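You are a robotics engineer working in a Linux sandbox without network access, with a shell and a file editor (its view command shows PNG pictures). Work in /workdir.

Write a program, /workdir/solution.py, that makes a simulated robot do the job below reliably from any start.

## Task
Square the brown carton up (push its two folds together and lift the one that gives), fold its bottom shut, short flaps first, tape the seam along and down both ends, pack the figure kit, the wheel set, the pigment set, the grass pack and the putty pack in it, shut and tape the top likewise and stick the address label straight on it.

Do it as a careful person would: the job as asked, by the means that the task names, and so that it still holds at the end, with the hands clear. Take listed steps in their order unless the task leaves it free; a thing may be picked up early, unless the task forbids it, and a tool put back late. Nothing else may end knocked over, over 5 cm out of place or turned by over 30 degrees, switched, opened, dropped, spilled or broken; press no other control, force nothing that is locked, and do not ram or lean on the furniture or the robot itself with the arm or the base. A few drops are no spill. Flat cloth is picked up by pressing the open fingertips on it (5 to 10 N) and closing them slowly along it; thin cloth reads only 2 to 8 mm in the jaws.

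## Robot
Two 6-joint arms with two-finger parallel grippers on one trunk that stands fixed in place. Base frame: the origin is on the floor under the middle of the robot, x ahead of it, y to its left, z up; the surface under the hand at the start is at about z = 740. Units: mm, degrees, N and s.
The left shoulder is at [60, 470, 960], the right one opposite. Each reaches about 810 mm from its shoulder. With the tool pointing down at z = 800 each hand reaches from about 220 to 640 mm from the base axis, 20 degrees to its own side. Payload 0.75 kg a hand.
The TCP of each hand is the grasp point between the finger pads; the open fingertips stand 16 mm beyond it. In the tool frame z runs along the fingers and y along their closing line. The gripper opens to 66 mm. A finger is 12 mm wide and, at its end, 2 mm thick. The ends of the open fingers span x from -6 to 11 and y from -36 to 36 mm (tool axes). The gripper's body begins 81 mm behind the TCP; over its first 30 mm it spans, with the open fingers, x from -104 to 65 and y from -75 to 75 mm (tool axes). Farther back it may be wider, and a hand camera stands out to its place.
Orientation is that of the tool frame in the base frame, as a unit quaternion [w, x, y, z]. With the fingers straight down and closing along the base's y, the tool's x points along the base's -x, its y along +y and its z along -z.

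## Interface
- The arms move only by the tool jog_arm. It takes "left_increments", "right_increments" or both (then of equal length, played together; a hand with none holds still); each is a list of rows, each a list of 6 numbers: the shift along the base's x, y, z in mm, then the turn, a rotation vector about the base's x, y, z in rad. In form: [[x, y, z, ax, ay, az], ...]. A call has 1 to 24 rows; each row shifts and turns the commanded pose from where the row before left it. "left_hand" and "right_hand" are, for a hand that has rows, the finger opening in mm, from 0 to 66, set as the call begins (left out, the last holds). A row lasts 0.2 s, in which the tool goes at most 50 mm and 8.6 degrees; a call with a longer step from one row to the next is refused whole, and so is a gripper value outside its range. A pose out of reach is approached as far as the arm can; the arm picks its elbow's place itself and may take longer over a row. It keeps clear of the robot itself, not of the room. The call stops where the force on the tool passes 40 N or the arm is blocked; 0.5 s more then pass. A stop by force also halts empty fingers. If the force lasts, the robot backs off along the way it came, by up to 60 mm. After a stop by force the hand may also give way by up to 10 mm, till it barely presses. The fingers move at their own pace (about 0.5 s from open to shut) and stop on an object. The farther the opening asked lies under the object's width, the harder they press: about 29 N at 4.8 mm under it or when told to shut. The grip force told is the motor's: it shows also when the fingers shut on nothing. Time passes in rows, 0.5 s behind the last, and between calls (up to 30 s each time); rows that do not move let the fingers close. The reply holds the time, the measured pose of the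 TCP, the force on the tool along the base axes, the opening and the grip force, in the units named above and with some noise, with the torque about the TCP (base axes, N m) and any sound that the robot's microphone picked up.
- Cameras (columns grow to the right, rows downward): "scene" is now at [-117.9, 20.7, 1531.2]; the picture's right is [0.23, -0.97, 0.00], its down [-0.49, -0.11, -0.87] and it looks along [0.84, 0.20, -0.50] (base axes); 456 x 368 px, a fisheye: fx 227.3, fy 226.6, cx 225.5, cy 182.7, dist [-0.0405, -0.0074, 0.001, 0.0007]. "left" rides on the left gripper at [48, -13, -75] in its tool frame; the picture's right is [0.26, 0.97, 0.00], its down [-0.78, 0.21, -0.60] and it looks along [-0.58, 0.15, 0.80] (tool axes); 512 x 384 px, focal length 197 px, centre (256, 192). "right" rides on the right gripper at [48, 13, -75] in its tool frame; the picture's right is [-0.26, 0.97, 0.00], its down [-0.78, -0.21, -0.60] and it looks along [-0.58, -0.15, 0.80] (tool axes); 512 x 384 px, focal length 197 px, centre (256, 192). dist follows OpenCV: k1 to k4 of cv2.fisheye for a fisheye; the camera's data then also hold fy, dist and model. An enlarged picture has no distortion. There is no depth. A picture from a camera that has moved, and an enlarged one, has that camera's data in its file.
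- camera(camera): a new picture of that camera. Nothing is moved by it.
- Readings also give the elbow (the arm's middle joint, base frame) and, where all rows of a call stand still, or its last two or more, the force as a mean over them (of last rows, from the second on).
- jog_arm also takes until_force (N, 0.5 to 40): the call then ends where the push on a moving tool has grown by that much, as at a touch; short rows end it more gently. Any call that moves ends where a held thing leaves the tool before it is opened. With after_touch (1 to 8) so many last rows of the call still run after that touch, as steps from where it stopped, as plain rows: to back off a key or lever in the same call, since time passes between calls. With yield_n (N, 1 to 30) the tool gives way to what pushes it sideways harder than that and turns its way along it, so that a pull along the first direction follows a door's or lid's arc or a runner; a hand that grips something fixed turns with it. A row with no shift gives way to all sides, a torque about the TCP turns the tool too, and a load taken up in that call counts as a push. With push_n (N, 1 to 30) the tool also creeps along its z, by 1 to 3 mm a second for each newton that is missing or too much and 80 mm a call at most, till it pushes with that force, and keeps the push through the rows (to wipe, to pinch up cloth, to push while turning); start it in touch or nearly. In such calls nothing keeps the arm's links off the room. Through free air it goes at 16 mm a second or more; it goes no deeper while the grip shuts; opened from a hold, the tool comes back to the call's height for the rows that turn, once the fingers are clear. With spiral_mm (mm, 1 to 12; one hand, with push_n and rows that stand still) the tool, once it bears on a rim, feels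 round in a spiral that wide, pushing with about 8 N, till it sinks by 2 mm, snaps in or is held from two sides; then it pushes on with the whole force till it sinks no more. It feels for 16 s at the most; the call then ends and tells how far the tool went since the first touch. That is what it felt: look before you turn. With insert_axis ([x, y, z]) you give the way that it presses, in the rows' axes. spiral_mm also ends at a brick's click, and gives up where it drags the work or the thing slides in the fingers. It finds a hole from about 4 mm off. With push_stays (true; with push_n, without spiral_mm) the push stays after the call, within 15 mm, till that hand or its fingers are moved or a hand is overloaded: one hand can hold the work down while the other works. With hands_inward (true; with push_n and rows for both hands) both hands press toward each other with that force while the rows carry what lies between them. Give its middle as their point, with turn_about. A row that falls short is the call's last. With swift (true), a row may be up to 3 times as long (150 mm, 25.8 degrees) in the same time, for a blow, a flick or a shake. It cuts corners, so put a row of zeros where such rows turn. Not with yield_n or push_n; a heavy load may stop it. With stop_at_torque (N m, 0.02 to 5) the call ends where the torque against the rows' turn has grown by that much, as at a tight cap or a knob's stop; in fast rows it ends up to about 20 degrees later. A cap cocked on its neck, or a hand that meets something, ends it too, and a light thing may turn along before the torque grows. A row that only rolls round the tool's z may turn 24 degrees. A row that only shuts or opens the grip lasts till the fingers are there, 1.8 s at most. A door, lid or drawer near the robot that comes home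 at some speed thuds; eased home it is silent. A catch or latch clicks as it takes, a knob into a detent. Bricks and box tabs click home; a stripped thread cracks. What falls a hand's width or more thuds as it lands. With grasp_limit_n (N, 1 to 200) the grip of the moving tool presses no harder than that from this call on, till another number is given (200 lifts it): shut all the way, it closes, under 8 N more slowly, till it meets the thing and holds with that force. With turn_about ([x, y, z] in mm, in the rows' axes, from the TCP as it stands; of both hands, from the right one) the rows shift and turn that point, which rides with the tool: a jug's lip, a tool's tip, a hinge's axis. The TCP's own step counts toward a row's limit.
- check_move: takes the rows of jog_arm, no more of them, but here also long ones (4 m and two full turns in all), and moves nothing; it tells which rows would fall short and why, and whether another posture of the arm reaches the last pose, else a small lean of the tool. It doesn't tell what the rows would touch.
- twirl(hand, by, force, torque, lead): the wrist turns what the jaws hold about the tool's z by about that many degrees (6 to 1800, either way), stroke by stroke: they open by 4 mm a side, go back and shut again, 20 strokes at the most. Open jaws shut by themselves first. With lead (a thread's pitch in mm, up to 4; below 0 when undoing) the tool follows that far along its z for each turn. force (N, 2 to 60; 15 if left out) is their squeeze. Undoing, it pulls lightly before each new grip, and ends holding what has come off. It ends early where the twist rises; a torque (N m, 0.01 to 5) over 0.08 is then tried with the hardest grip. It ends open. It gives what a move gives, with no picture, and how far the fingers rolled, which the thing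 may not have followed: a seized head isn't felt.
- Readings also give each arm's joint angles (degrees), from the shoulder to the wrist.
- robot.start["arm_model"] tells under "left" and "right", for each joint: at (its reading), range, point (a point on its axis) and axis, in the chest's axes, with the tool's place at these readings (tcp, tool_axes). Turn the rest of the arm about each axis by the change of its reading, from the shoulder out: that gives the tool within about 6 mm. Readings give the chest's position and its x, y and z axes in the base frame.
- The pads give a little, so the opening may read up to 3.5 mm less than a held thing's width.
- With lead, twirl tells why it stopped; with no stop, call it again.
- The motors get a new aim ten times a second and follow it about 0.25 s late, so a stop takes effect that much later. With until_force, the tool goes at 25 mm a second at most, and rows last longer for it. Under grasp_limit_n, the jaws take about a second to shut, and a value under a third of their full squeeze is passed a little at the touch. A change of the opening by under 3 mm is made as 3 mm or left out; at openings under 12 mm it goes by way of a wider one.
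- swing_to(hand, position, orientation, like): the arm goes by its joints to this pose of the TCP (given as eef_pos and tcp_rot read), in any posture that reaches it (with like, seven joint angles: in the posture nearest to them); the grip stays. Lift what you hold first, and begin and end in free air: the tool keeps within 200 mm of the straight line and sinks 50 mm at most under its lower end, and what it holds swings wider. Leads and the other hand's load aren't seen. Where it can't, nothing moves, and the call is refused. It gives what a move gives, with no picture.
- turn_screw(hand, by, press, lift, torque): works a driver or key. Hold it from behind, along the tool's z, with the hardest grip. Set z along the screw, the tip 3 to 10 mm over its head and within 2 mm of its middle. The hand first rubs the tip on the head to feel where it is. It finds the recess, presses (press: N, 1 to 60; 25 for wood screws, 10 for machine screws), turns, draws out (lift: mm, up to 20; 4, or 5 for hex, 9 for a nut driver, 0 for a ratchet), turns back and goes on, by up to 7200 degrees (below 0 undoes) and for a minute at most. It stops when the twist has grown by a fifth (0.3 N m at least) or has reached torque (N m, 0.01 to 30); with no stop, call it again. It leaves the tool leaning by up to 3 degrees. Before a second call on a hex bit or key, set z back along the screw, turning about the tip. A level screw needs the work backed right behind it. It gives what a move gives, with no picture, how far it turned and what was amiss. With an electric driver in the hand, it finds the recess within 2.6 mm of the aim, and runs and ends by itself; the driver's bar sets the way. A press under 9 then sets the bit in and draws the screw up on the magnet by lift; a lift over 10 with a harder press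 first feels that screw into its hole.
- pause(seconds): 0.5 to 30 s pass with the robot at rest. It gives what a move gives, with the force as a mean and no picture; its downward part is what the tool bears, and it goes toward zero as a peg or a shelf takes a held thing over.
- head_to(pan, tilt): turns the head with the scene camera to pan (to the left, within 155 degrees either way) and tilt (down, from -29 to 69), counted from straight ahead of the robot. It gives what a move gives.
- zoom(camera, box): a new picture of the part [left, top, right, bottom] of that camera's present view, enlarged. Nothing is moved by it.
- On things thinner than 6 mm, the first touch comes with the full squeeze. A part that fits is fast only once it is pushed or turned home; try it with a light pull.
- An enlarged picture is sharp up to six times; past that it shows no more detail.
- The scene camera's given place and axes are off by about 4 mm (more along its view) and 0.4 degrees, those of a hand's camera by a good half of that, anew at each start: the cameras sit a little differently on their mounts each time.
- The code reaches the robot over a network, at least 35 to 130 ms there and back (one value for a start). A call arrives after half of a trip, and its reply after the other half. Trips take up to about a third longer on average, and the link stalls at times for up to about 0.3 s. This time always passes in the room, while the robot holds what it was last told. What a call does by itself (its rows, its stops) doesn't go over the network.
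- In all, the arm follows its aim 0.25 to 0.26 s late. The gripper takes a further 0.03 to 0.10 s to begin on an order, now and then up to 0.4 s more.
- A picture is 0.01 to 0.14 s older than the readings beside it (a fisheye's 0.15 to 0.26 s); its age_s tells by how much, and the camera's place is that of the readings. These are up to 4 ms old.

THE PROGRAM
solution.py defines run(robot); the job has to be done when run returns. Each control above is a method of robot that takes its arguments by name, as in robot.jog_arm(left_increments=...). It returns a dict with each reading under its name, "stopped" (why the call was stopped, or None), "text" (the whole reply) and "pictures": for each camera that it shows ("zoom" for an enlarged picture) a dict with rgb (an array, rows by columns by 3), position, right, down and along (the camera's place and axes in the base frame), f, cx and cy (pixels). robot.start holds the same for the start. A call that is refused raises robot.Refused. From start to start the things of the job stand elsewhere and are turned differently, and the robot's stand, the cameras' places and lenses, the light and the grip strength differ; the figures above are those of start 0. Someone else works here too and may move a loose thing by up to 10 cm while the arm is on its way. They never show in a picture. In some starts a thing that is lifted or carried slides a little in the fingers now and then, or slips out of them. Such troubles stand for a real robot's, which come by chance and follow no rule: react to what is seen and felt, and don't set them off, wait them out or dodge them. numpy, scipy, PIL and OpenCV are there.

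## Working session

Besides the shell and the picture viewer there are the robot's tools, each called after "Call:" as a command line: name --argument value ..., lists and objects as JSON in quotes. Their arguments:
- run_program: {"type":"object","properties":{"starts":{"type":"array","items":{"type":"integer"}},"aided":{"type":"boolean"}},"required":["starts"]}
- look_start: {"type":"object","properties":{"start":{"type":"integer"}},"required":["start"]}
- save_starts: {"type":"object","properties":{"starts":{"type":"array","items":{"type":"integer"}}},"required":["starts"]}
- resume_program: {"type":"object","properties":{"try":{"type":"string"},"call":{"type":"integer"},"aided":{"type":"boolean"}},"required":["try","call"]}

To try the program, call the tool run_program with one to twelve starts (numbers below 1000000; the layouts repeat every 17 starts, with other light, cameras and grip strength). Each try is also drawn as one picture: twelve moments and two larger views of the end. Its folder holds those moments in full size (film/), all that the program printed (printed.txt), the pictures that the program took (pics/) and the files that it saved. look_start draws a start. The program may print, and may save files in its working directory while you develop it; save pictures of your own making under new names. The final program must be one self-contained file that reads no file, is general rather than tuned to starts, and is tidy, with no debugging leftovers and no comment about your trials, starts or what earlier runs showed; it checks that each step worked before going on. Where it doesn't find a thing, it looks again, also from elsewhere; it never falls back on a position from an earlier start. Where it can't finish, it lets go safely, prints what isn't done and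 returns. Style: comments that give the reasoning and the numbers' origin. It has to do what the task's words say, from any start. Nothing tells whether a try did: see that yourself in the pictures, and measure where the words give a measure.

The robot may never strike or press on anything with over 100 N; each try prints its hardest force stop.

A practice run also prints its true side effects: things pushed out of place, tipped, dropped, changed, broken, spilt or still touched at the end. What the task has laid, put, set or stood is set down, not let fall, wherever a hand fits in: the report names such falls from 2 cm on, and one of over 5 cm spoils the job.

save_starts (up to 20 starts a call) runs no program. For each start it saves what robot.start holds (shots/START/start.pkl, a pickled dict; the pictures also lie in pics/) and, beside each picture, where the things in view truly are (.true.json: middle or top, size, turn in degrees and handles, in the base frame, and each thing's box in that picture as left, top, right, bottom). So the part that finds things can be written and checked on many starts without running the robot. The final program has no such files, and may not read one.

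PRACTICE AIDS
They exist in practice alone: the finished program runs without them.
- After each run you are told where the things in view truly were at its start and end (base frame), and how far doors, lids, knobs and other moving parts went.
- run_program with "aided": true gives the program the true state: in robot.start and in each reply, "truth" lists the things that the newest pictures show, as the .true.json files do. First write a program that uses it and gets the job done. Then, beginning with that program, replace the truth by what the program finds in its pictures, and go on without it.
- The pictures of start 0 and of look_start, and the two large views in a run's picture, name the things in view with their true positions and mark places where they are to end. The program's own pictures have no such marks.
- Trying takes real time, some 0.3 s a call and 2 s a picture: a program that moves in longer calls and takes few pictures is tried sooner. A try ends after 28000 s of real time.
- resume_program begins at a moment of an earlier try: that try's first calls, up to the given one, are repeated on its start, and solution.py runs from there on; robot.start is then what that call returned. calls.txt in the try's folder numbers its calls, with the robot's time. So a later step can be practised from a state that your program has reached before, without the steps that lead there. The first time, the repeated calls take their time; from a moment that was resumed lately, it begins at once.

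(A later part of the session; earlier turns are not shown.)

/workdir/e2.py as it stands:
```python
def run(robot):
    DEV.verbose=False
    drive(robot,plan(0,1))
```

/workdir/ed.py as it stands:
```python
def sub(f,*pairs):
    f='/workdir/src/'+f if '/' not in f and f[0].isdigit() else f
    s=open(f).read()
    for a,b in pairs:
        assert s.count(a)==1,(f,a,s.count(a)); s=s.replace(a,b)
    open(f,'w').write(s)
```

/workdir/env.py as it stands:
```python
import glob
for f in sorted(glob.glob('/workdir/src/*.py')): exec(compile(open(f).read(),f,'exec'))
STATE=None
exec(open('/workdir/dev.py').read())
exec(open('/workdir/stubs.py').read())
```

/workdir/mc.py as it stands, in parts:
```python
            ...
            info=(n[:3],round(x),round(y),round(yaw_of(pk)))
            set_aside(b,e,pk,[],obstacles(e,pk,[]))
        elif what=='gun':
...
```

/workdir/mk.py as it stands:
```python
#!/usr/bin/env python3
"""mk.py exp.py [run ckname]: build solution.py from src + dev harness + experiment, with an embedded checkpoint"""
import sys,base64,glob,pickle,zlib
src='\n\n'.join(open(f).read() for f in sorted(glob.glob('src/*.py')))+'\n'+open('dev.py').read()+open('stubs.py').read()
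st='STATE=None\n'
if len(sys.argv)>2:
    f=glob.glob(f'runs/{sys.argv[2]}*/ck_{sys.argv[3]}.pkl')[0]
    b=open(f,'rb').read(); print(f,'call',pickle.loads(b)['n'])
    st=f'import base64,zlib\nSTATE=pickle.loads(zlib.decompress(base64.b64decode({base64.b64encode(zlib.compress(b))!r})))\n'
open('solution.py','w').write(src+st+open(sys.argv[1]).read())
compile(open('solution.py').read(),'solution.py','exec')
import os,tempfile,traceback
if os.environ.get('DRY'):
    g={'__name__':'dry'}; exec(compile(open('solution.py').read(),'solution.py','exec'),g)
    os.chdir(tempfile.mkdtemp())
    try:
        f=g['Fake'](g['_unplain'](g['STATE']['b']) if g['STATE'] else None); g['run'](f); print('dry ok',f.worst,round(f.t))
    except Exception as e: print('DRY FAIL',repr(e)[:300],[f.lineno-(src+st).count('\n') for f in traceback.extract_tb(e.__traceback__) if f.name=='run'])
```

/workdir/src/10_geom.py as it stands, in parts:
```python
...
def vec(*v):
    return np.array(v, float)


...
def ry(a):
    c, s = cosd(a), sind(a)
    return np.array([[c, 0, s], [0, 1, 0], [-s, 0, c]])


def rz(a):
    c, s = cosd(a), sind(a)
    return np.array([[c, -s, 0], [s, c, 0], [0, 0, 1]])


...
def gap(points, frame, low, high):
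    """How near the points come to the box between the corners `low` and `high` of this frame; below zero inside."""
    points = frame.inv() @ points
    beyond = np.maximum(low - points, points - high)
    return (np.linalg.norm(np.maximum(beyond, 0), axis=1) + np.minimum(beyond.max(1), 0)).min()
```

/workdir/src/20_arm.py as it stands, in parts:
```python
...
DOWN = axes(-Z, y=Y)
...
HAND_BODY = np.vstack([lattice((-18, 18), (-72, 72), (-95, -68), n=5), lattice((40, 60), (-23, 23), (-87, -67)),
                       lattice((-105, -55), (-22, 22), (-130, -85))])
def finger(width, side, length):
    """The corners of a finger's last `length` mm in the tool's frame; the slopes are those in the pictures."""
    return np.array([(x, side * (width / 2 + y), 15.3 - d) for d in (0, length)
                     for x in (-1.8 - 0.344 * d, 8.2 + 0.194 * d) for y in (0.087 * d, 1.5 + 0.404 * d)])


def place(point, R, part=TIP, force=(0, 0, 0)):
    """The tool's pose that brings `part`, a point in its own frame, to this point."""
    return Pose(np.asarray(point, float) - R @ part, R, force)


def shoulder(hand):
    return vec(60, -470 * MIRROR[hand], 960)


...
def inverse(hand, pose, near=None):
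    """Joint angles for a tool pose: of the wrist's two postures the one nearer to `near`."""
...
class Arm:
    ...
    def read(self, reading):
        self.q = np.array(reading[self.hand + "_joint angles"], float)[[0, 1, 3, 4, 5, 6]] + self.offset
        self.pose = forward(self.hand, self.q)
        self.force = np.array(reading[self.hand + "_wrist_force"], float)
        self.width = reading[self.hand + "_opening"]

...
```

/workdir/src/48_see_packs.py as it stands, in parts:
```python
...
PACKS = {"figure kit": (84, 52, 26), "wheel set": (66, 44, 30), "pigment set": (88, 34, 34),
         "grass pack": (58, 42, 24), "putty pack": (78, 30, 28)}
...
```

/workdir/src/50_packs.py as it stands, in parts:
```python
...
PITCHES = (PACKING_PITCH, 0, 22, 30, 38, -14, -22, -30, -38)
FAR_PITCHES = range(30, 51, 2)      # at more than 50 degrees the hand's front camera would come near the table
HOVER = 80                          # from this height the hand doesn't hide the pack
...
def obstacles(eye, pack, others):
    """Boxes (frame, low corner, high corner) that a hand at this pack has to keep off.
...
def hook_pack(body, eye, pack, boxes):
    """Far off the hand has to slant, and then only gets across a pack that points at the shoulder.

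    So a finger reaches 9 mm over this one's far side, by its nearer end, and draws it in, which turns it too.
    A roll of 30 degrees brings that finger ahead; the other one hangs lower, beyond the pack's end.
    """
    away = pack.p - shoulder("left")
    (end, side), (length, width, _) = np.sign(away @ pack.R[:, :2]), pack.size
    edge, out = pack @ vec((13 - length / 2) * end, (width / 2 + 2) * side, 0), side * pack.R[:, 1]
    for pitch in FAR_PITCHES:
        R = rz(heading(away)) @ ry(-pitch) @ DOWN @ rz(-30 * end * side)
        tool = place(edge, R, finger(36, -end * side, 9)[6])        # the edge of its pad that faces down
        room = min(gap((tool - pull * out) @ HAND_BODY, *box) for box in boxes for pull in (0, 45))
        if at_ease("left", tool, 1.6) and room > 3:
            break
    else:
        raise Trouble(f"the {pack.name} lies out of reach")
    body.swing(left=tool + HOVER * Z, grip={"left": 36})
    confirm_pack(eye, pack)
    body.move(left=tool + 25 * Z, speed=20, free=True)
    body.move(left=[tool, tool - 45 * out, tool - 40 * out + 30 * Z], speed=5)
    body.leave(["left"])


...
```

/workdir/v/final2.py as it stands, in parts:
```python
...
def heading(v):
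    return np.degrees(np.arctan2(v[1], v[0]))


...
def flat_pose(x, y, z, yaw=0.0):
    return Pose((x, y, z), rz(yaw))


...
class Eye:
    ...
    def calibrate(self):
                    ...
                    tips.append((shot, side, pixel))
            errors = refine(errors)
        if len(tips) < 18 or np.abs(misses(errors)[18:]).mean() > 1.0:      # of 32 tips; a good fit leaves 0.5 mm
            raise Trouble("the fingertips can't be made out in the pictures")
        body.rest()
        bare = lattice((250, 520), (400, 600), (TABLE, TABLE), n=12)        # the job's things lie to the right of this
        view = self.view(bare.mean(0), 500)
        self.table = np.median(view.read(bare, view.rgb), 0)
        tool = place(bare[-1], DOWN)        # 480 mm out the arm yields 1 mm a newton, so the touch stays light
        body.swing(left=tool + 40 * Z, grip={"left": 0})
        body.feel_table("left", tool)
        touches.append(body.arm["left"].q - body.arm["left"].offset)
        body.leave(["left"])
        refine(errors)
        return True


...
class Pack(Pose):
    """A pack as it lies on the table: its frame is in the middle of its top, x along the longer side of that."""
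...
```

Call:
resume_program --try "103_start1016" --call 102 --aided true

```text
start 1016: the program ran to its end; ended at 339 s after 170 calls; force stops 0; side effects: none; picture: runs/110_start1016/film.png
truly, at the start (base frame, mm): brown carton middle [385.0, -167.0, 742.0], turned -118.0 degrees; figure kit middle [279.0, 139.0, 753.0], turned -36.0 degrees; brown carton inside top [350.0, -148.0, 818.0], turned -118.0 degrees; wheel set middle [421.0, 245.0, 755.0], turned -142.0 degrees; pigment set middle [341.0, 44.0, 757.0], turned 156.0 degrees; grass pack middle [458.0, 70.0, 752.0], turned -113.0 degrees; putty pack middle [617.0, 85.0, 754.0], turned -105.0 degrees; address label middle [581.0, -35.0, 815.0], turned -88.0 degrees; brown carton left wall middle [402.0, -136.0, 748.0], turned to 2.0 degrees (shut 90.0, open 0.0); brown carton back wall middle [315.0, -299.0, 751.0], turned to 178.0 degrees (shut 90.0, open 0.0); brown carton front top flap middle [459.0, -206.0, 742.0], turned to 0.0 degrees (shut 90.0, open 0.0); brown carton front bottom flap middle [311.0, -127.0, 742.0], turned to 0.0 degrees (shut 90.0, open 0.0); brown carton left top flap middle [472.0, -173.0, 748.0], turned to 0.0 degrees (shut 90.0, open 0.0); brown carton left bottom flap middle [331.0, -98.0, 748.0], turned to 0.0 degrees (shut 90.0, open 0.0); brown carton back top flap middle [389.0, -338.0, 751.0], turned to 0.0 degrees (shut 90.0, open 0.0); brown carton back bottom flap middle [241.0, -259.0, 751.0], turned to 0.0 degrees (shut 90.0, open 0.0)
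truly, at the end (base frame, mm): brown carton middle [385.0, -167.0, 742.0], turned -118.0 degrees; figure kit middle [426.0, 562.0, 753.0], turned 1.0 degrees; brown carton inside top [350.0, -148.0, 818.0], turned -118.0 degrees; wheel set middle [547.0, 612.0, 755.0], turned -179.0 degrees; pigment set middle [341.0, 44.0, 757.0], turned 156.0 degrees; grass pack middle [458.0, 70.0, 752.0], turned -113.0 degrees; putty pack middle [698.0, 121.0, 754.0], turned -105.0 degrees; address label middle [581.0, -35.0, 815.0], turned -88.0 degrees; brown carton back wall middle [315.0, -299.0, 751.0], turned to 178.0 degrees (shut 90.0, open 0.0); red tape gun middle [395.0, -468.0, 769.0], turned -3.0 degrees; brown carton back top flap middle [389.0, -338.0, 751.0], turned to 0.0 degrees (shut 90.0, open 0.0); brown carton back bottom flap middle [241.0, -259.0, 751.0], turned to 0.0 degrees (shut 90.0, open 0.0)
truly, parts that move: brown carton left wall turns from 90 (shut) to 0 (open) degrees: 2 at the start, 2 to 2 on the way, 2 at the end; brown carton back wall turns from 90 (shut) to 0 (open) degrees: 178 at the start, 178 to 178 on the way, 178 at the end; brown carton front top flap turns from 90 (shut) to 0 (open) degrees: 0 at the start, 0 to 0 on the way, 0 at the end; brown carton front bottom flap turns from 90 (shut) to 0 (open) degrees: 0 at the start, 0 to 0 on the way, 0 at the end; brown carton left top flap turns from 90 (shut) to 0 (open) degrees: 0 at the start, 0 to 0 on the way, 0 at the end; brown carton left bottom flap turns from 90 (shut) to 0 (open) degrees: 0 at the start, 0 to 0 on the way, 0 at the end; brown carton back top flap turns from 90 (shut) to 0 (open) degrees: 0 at the start, 0 to 0 on the way, 0 at the end; brown carton back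 bottom flap turns from 90 (shut) to 0 (open) degrees: 0 at the start, 0 to 0 on the way, 0 at the end
```

```bash
cd /workdir && N=200 ./G 110 | head -24
```

```text
== 110_start1016
34 cal 30 0.3607502265102301 [-1.8 -0.2 0.5 5.8 -0.7 1. 0.9 0.4 -0.1 -3.1 0.7 -0.7 2.5 -1.5 3.2 -0.3 0.3 0.4]
41 CK s00_calibrate t=195
43 see label 0.29 on its feeder [578. -39. 815.] 1.7 err [-2.8 -4. 0. ] -0.3
45 packs fig 0.70 [1. -4.]0; whe 0.80 [2. -3.]0; pig 0.71 [-0. -3.]0; gra 0.62 [0. -4.]1; put 0.60 [-1. -5.]0
46 packs put 0.69 [-1. -5.]0
46 TROUBLE clear_packs the putty pack lies out of reach ['clear_packs:1052', 'set_aside:1025', 'hook_pack:1011']
46 CK trouble46 t=196
53 packs fig 0.69 [1. -4.]0; whe 0.80 [2. -3.]0; pig 0.71 [-1. -3.]0; gra 0.62 [0. -4.]1; put 0.60 [-1. -5.]0
54 packs put 0.69 [-1. -5.]0
54 TROUBLE clear_packs the putty pack lies out of reach ['clear_packs:1052', 'set_aside:1025', 'hook_pack:1011']
54 CK trouble54 t=206
61 packs fig 0.69 [1. -4.]0; whe 0.80 [2. -3.]0; pig 0.71 [-0. -3.]0; gra 0.62 [0. -4.]1; put 0.60 [-1. -5.]0
62 packs put 0.69 [-1. -5.]0
62 TROUBLE clear_packs the putty pack lies out of reach ['clear_packs:1052', 'set_aside:1025', 'hook_pack:1011']
62 CK trouble62 t=215
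69 packs fig 0.70 [1. -4.]0; whe 0.80 [2. -3.]0; pig 0.71 [-1. -3.]0; gra 0.62 [0. -4.]1; put 0.60 [-1. -5.]0
70 packs put 0.69 [-1. -5.]0
70 TROUBLE clear_packs the putty pack lies out of reach ['clear_packs:1052', 'set_aside:1025', 'hook_pack:1011']
70 CK trouble70 t=224
77 packs fig 0.70 [1. -4.]0; whe 0.80 [2. -3.]0; pig 0.71 [-1. -3.]0; gra 0.62 [0. -4.]1; put 0.60 [-1. -5.]0
78 packs put 0.69 [-1. -5.]0
78 TROUBLE clear_packs the putty pack lies out of reach ['clear_packs:1052', 'set_aside:1025', 'hook_pack:1011']
78 CK trouble78 t=233
```

```bash
cd /workdir && cat > /tmp/h.py <<'E'
exec(open('/workdir/env.py').read())
class FE: feeder=flat_pose(578,-39,815,1.7)
for x,y,a in ((697,116,-105),(691,112,-119),(685,65,-78)):
  pack=Pack('putty pack',PACKS['putty pack'],x,y,a); boxes=obstacles(FE,pack,[])
  away = pack.p - shoulder("left")
  (end, side), (length, width, _) = np.sign(away @ pack.R[:, :2]), pack.size
  edge, out = pack @ vec((13 - length / 2) * end, (width / 2 + 2) * side, 0), side * pack.R[:, 1]
  print(x,y,np.hypot(*away[:2]).round())
  for pitch in (46,48,50,52,54,56):
    R = rz(heading(away)) @ ry(-pitch) @ DOWN @ rz(-30 * end * side)
    tool = place(edge, R, finger(36, -end * side, 9)[6])
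    print(pitch,inverse('left',tool).round(1),[round(min(gap((tool - pull * out) @ HAND_BODY, *box) for pull in (0, 45))) for box in boxes],(tool@HAND_BODY)[:,2].min().round(),(tool@finger(36,end*side,9))[:,2].min().round())
E
python3 /tmp/h.py
```

```text
697 116 729.0
46 [24.2 72.3 33.9  7.5 28.2 20. ] [91, 190, 387] 773.0 749.0
48 [24.1 70.9 37.8  9.2 23.7 18.3] [92, 193, 386] 769.0 749.0
50 [24.1 69.9 41.  11.4 19.6 16. ] [92, 195, 385] 766.0 749.0
52 [24.  69.1 43.7 14.7 15.8 12.7] [93, 197, 384] 763.0 749.0
54 [24.  68.6 46.1 19.8 12.2  7.6] [94, 200, 384] 759.0 748.0
56 [24.  68.2 48.1 28.6  8.9 -1.1] [95, 202, 383] 756.0 748.0
691 112 725.0
46 [25.  73.8 30.7  6.6 29.7 21.1] [81, 179, 390] 773.0 749.0
48 [25.  72.2 35.2  8.1 25.  19.5] [82, 182, 389] 769.0 749.0
50 [24.9 71.  38.7 10.1 20.7 17.6] [83, 184, 388] 766.0 749.0
52 [24.9 70.1 41.6 12.9 16.7 14.7] [84, 187, 387] 763.0 749.0
54 [24.9 69.5 44.1 17.2 13.  10.5] [85, 189, 386] 759.0 748.0
56 [24.8 69.1 46.3 24.3  9.6  3.3] [85, 191, 386] 756.0 748.0
685 65 745.0
46 [27.9 72.1 34.3  7.7 28.  19.7] [47, 159, 364] 773.0 749.0
48 [27.9 70.7 38.1  9.4 23.5 18. ] [47, 162, 363] 769.0 749.0
50 [27.9 69.7 41.3 11.8 19.5 15.6] [48, 165, 362] 766.0 749.0
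52 [27.8 69.  44.  15.2 15.6 12.2] [49, 168, 362] 763.0 749.0
54 [27.8 68.5 46.3 20.4 12.1  7. ] [49, 170, 361] 759.0 748.0
56 [27.7 68.1 48.3 29.5  8.8 -2.1] [50, 173, 360] 756.0 748.0
```

```bash
cd /workdir && python3 - <<'E'
exec(open('/workdir/ed.py').read())
sub('50_packs.py',('''range(30, 51, 2)      # at more than 50 degrees the hand's front camera would come near the table''','''range(30, 53, 2)      # at more than 52 degrees the wrist is straight and its front camera near the table'''))
E
OMP_NUM_THREADS=1 python3 mc2.py 16 | cut -c1-130; python3 mk.py e2.py && sed -i 's/place(bare\[-1\], DOWN)/place(vec(520,420,TABLE), DOWN)/' solution.py
```

```text
288 bad 9 turned Counter({0: 263, 1: 25})
0 put 691 112 D 726 off 89 0 the putty pack lies out of reach
1 put 649 8 D 748 off 86 0 the putty pack lies out of reach
11 put 698 55 D 761 off 45 0 the putty pack lies out of reach
11 put 679 52 D 747 off 46 0 the putty pack lies out of reach
11 put 685 65 D 744 off 45 0 the putty pack lies out of reach
11 put 718 91 D 760 off 42 0 the putty pack lies out of reach
11 put 693 73 D 748 off 44 0 the putty pack lies out of reach
11 put 719 103 D 755 off 41 0 the putty pack lies out of reach
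11 put 682 48 D 752 off 46 0 the putty pack lies out of reach
```

Call:
resume_program --try "103_start1016" --call 102 --aided true

```text
start 1016: the program ran to its end; ended at 337 s after 126 calls; force stops 0; side effects: none; picture: runs/111_start1016/film.png
truly, at the start (base frame, mm): brown carton middle [385.0, -167.0, 742.0], turned -118.0 degrees; figure kit middle [279.0, 139.0, 753.0], turned -36.0 degrees; brown carton inside top [350.0, -148.0, 818.0], turned -118.0 degrees; wheel set middle [421.0, 245.0, 755.0], turned -142.0 degrees; pigment set middle [341.0, 44.0, 757.0], turned 156.0 degrees; grass pack middle [458.0, 70.0, 752.0], turned -113.0 degrees; putty pack middle [617.0, 85.0, 754.0], turned -105.0 degrees; address label middle [581.0, -35.0, 815.0], turned -88.0 degrees; brown carton left wall middle [402.0, -136.0, 748.0], turned to 2.0 degrees (shut 90.0, open 0.0); brown carton back wall middle [315.0, -299.0, 751.0], turned to 178.0 degrees (shut 90.0, open 0.0); brown carton front top flap middle [459.0, -206.0, 742.0], turned to 0.0 degrees (shut 90.0, open 0.0); brown carton front bottom flap middle [311.0, -127.0, 742.0], turned to 0.0 degrees (shut 90.0, open 0.0); brown carton left top flap middle [472.0, -173.0, 748.0], turned to 0.0 degrees (shut 90.0, open 0.0); brown carton left bottom flap middle [331.0, -98.0, 748.0], turned to 0.0 degrees (shut 90.0, open 0.0); brown carton back top flap middle [389.0, -338.0, 751.0], turned to 0.0 degrees (shut 90.0, open 0.0); brown carton back bottom flap middle [241.0, -259.0, 751.0], turned to 0.0 degrees (shut 90.0, open 0.0)
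truly, at the end (base frame, mm): brown carton middle [385.0, -167.0, 742.0], turned -118.0 degrees; figure kit middle [426.0, 562.0, 753.0], turned 1.0 degrees; brown carton inside top [350.0, -148.0, 818.0], turned -118.0 degrees; wheel set middle [547.0, 612.0, 755.0], turned -179.0 degrees; pigment set middle [546.0, 375.0, 757.0], turned -179.0 degrees; grass pack middle [421.0, 443.0, 752.0], turned 0.0 degrees; putty pack middle [543.0, 492.0, 754.0], turned 0.0 degrees; address label middle [581.0, -35.0, 815.0], turned -88.0 degrees; brown carton back wall middle [315.0, -299.0, 751.0], turned to 178.0 degrees (shut 90.0, open 0.0); red tape gun middle [395.0, -468.0, 769.0], turned -3.0 degrees; brown carton back top flap middle [389.0, -338.0, 751.0], turned to 0.0 degrees (shut 90.0, open 0.0); brown carton back bottom flap middle [241.0, -259.0, 751.0], turned to 0.0 degrees (shut 90.0, open 0.0)
truly, parts that move: brown carton left wall turns from 90 (shut) to 0 (open) degrees: 2 at the start, 2 to 2 on the way, 2 at the end; brown carton back wall turns from 90 (shut) to 0 (open) degrees: 178 at the start, 178 to 178 on the way, 178 at the end; brown carton front top flap turns from 90 (shut) to 0 (open) degrees: 0 at the start, 0 to 0 on the way, 0 at the end; brown carton front bottom flap turns from 90 (shut) to 0 (open) degrees: 0 at the start, 0 to 0 on the way, 0 at the end; brown carton left top flap turns from 90 (shut) to 0 (open) degrees: 0 at the start, 0 to 0 on the way, 0 at the end; brown carton left bottom flap turns from 90 (shut) to 0 (open) degrees: 0 at the start, 0 to 0 on the way, 0 at the end; brown carton back top flap turns from 90 (shut) to 0 (open) degrees: 0 at the start, 0 to 0 on the way, 0 at the end; brown carton back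 bottom flap turns from 90 (shut) to 0 (open) degrees: 0 at the start, 0 to 0 on the way, 0 at the end
```

```bash
cd /workdir && N=200 ./G 111 | head -24
```

```text
== 111_start1016
34 cal 30 0.32983277492971896 [-1.8 -0. 0.3 5.7 -0.6 1.1 0.9 0.3 0.1 -3.1 0.5 -0.3 3.3 -1.7 3.2 -0.3 0.3 0.5]
41 CK s00_calibrate t=195
43 see label 0.29 on its feeder [578. -40. 815.] 1.2 err [-2.8 -5. 0. ] -0.8
45 packs fig 0.72 [2. -4.]0; whe 0.80 [3. -3.]0; pig 0.71 [-1. -4.]0; gra 0.62 [0. -4.]0; put 0.59 [-1. -6.]-0
46 packs put 0.69 [-1. -5.]0
49 confirm putty pack 0.67 0.67
56 packs fig 0.71 [2. -4.]0; whe 0.80 [3. -3.]0; pig 0.71 [-0. -4.]0; gra 0.62 [0. -4.]1; put 0.60 [-1. -5.]0
57 packs put 0.70 [-2. -5.]0
60 confirm putty pack 0.67 0.67
67 packs fig 0.71 [2. -4.]0; whe 0.80 [3. -3.]0; pig 0.71 [-1. -4.]0; gra 0.62 [0. -5.]1; put 0.61 [-1. -5.]0
68 packs put 0.70 [-1. -5.]0
71 confirm putty pack 0.69 0.69
74 confirm putty pack 0.44 0.44
87 packs fig 0.71 [2. -4.]1; whe 0.80 [3. -3.]0; pig 0.71 [-1. -4.]0; gra 0.62 [0. -4.]1; put 0.57 [1. -3.]0
88 packs gra 0.70 [-1. -5.]0
91 confirm grass pack 0.69 0.69
94 confirm grass pack 0.52 0.52
107 packs fig 0.71 [2. -4.]1; whe 0.80 [3. -3.]0; pig 0.71 [-1. -4.]0; gra 0.54 [0. -3.]1; put 0.57 [1. -3.]0
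108 packs pig 0.77 [-1. -4.]0
111 confirm pigment set 0.76 0.77
114 confirm pigment set 0.50 0.50
126 packs fig 0.71 [2. -4.]0; whe 0.80 [3. -3.]0; pig 0.68 [-0. -5.]-2; gra 0.55 [0. -3.]1; put 0.58 [1. -3.]0
126 CK s01_clear_packs t=336
```

```bash
cd /workdir && python3 - <<'E'
import glob,cv2,numpy as np,pickle
r='runs/111_start1016'
Z=sorted(glob.glob(r+'/pics/*_zoom.png'),key=lambda f:int(f.split('/')[-1].split('_')[0]))
print([f.split('/')[-1][:3] for f in Z][16:40])
E
sed -n 145,185p runs/111_start1016/calls.txt | awk '{printf "%s:%s ",$1,$4}'
```

```text
['166', '173', '174', '175', '176', '180', '187', '188', '189', '192', '199', '200', '201', '205', '208', '221', '222', '223', '227', '230', '243', '244', '245', '249']
145:zoom 146:zoom 147:zoom 148:zoom 149:jog_arm 150:pause 151:zoom 152:jog_arm 153:jog_arm 154:jog_arm 155:jog_arm 156:pause 157:zoom 158:zoom 159:zoom 160:jog_arm 161:pause 162:zoom 163:jog_arm 164:jog_arm 165:jog_arm 166:jog_arm 167:pause 168:zoom 169:zoom 170:zoom 171:jog_arm 172:pause 173:zoom 174:jog_arm 175:pause 176:zoom 177:jog_arm 178:jog_arm 179:jog_arm 180:jog_arm 181:jog_arm 182:jog_arm 183:jog_arm 184:jog_arm 185:jog_arm 
```

```bash
cd /workdir && python3 - <<'E'
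exec(open('/workdir/env.py').read())
import glob,json
r='runs/111_start1016'
ims=[cv2.resize(cv2.imread(f'{r}/pics/{n}_zoom.png'),(320,320),interpolation=cv2.INTER_AREA) for n in (176,180,189,192,201,205,208)]
ims.append(0*ims[0])
cv2.imwrite('v/b.png',np.vstack([np.hstack(ims[:4]),np.hstack(ims[4:])]))
E
OMP_NUM_THREADS=1 python3 mc.py pack 300 12
```

```text
pack 3 of 300
(('fig', 681, 78, 12), 'the figure kit lies out of reach')
(('fig', 692, 105, 43), 'the figure kit lies out of reach')
(('put', 700, 89, 63), 'the putty pack lies out of reach')
```

View /workdir/v/b.png

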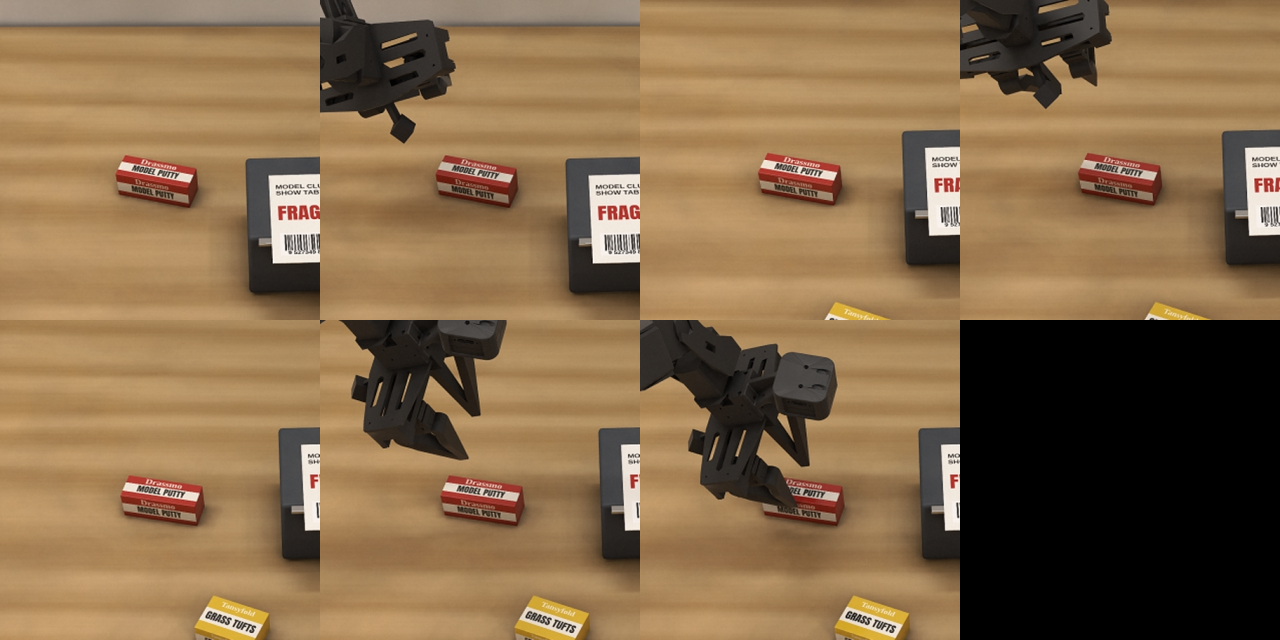

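```bash
cd /workdir && python3 - <<'E'
exec(open('/workdir/ed.py').read())
sub('50_packs.py',('''    """Far off the hand has to slant, and then only gets across a pack that points at the shoulder.

    So a finger reaches 9 mm over this one's far side, by its nearer end, and draws it in, which turns it too.
    A roll of 30 degrees brings that finger ahead; the other one hangs lower, beyond the pack's end.
''','''    """Far off the hand has to slant, and then only gets across a pack that points at the shoulder.

    So a finger reaches 9 mm over this one's far side, by its nearer end, and draws it in by 45 mm.
    A roll of 30 degrees brings that finger ahead; the other one hangs lower, beyond the pack's end.
'''))
E
for w in gun label flat; do OMP_NUM_THREADS=1 python3 mc.py $w 60 4; done; python3 final.py && cp solution.py v/final3.py && diff v/final2.py solution.py
```

```text
gun 0 of 60
label 0 of 60
flat 0 of 60
unused arg calibrate _body
1926 lines; over 120: 0 max 120
151c151,152
< # Link lengths, the upper arm's bend and the joint ranges follow from robot.start["arm_model"].
---
> # Link lengths, the upper arm's bend and the joint ranges follow from robot.start["arm_model"]. The shoulder is given
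> # a degree more: stretched out, it sags that far past its command, and goals keep 1.5 degrees off these limits.
153c154
< Q_MIN, Q_MAX = vec(-175, -104, 2, -175, -105, -175), vec(175, 70, 178, 175, 126, 175)
---
> Q_MIN, Q_MAX = vec(-175, -104, 2, -175, -105, -175), vec(175, 71, 178, 175, 126, 175)
241c242
< def at_ease(hand, pose):
---
> def at_ease(hand, pose, spare=5):
244c245
<     return slack(q) > 5 and q[2] > 36 and q[4] > 15
---
>     return slack(q) > spare and q[2] > 36 and q[4] > 15
914a916,917
> PITCHES = (PACKING_PITCH, 0, 22, 30, 38, -14, -22, -30, -38)
> FAR_PITCHES = range(30, 53, 2)      # at more than 52 degrees the wrist is straight and its front camera near the table
923,924c926,930
< def pack_grip(pack, flip, pitch, roll):
<     """The tool's pose in the pack's frame. The tips go 13 mm deep, or less where the lower one would meet the table."""
---
> def pack_grip(pack, flip, pitch, roll, back=0):
>     """The tool's pose in the pack's frame, `back` mm short of its middle.
> 
>     The tips go 13 mm deep, or less where the lower one would meet the table.
>     """
926c932
<     return place(-depth * Z, rz(flip) @ rx(roll) @ ry(-pitch) @ DOWN)
---
>     return place(rz(flip) @ (-back, 0, -depth), rz(flip) @ rx(roll) @ ry(-pitch) @ DOWN)
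939,940c945,946
< def choose_grip(pack, boxes, hands=HANDS, pitches=(PACKING_PITCH, 0, 22, 30, 38, -14, -22, -30, -38)):
<     """The hand and the grip (flip, pitch, roll) that reach this pack with the least slant and the most room.
---
> def choose_grip(pack, boxes, hands=HANDS, pitches=PITCHES, back=0, spare=5):
>     """The hand and the grip (flip, pitch, roll, back) that reach this pack with the least slant and the most room.
946c952
<     for grip in itertools.product((0, 180), pitches, (0, 8, -8, 14, -14, 19, -19, 24, -24)):
---
>     for grip in itertools.product((0, 180), pitches, (0, 8, -8, 14, -14, 19, -19, 24, -24), [back]):
951c957
<             if bite > 4 and at_ease(hand, tool) and at_ease(hand, tool + HOVER * Z):
---
>             if bite > 4 and at_ease(hand, tool, spare) and at_ease(hand, tool + HOVER * Z, spare):
990a997,1020
> def hook_pack(body, eye, pack, boxes):
>     """Far off the hand has to slant, and then only gets across a pack that points at the shoulder.
> 
>     So a finger reaches 9 mm over this one's far side, by its nearer end, and draws it in by 45 mm.
>     A roll of 30 degrees brings that finger ahead; the other one hangs lower, beyond the pack's end.
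>     """
>     away = pack.p - shoulder("left")
>     (end, side), (length, width, _) = np.sign(away @ pack.R[:, :2]), pack.size
>     edge, out = pack @ vec((13 - length / 2) * end, (width / 2 + 2) * side, 0), side * pack.R[:, 1]
>     for pitch in FAR_PITCHES:
>         R = rz(heading(away)) @ ry(-pitch) @ DOWN @ rz(-30 * end * side)
>         tool = place(edge, R, finger(36, -end * side, 9)[6])        # the edge of its pad that faces down
>         room = min(gap((tool - pull * out) @ HAND_BODY, *box) for box in boxes for pull in (0, 45))
>         if at_ease("left", tool, 1.6) and room > 3:
>             break
>     else:
>         raise Trouble(f"the {pack.name} lies out of reach")
>     body.swing(left=tool + HOVER * Z, grip={"left": 36})
>     confirm_pack(eye, pack)
>     body.move(left=tool + 25 * Z, speed=20, free=True)
>     body.move(left=[tool, tool - 45 * out, tool - 40 * out + 30 * Z], speed=5)
>     body.leave(["left"])
> 
> 
993a1024,1025
>     if hand is None:        # then by its nearer end, with the shoulder almost at its stop
>         hand, grip = choose_grip(pack, boxes, ["left"], FAR_PITCHES, back=pack.size[0] / 2 - 13, spare=2)
995c1027
<         raise Trouble(f"the {pack.name} lies out of reach")
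---
>         return hook_pack(body, eye, pack, boxes)
998c1030
<     local = pack_grip(pack, 0, grip[1], 0)      # once it is lifted, a pack lies square between the pads
---
>     local = pack_grip(pack, 0, grip[1], 0, grip[3])     # once it is lifted, a pack lies square between the pads
999a1032
>     ends = (e for e in ends if all(gap(e @ HAND_BODY, other, other.low, other.high) > 8 for other in others))
```

```bash
cd /workdir && sed 's/set_aside(b,e,pk,\[\],obstacles(e,pk,\[\]))/oth=[Pack(m,PACKS[m],*s,0) for m,s in list(zip([m for m in PACKS if m!=n],WAITING))[:i%7]]; set_aside(b,e,pk,oth,obstacles(e,pk,oth))/' mc.py > /tmp/mc3.py && OMP_NUM_THREADS=1 python3 /tmp/mc3.py pack 500 12; cmp solution.py v/final3.py && echo same
```

```text
pack 3 of 500
(('fig', 681, 78, 12), 'the figure kit lies out of reach')
(('fig', 692, 105, 43), 'the figure kit lies out of reach')
(('put', 700, 89, 63), 'the putty pack lies out of reach')
same
```

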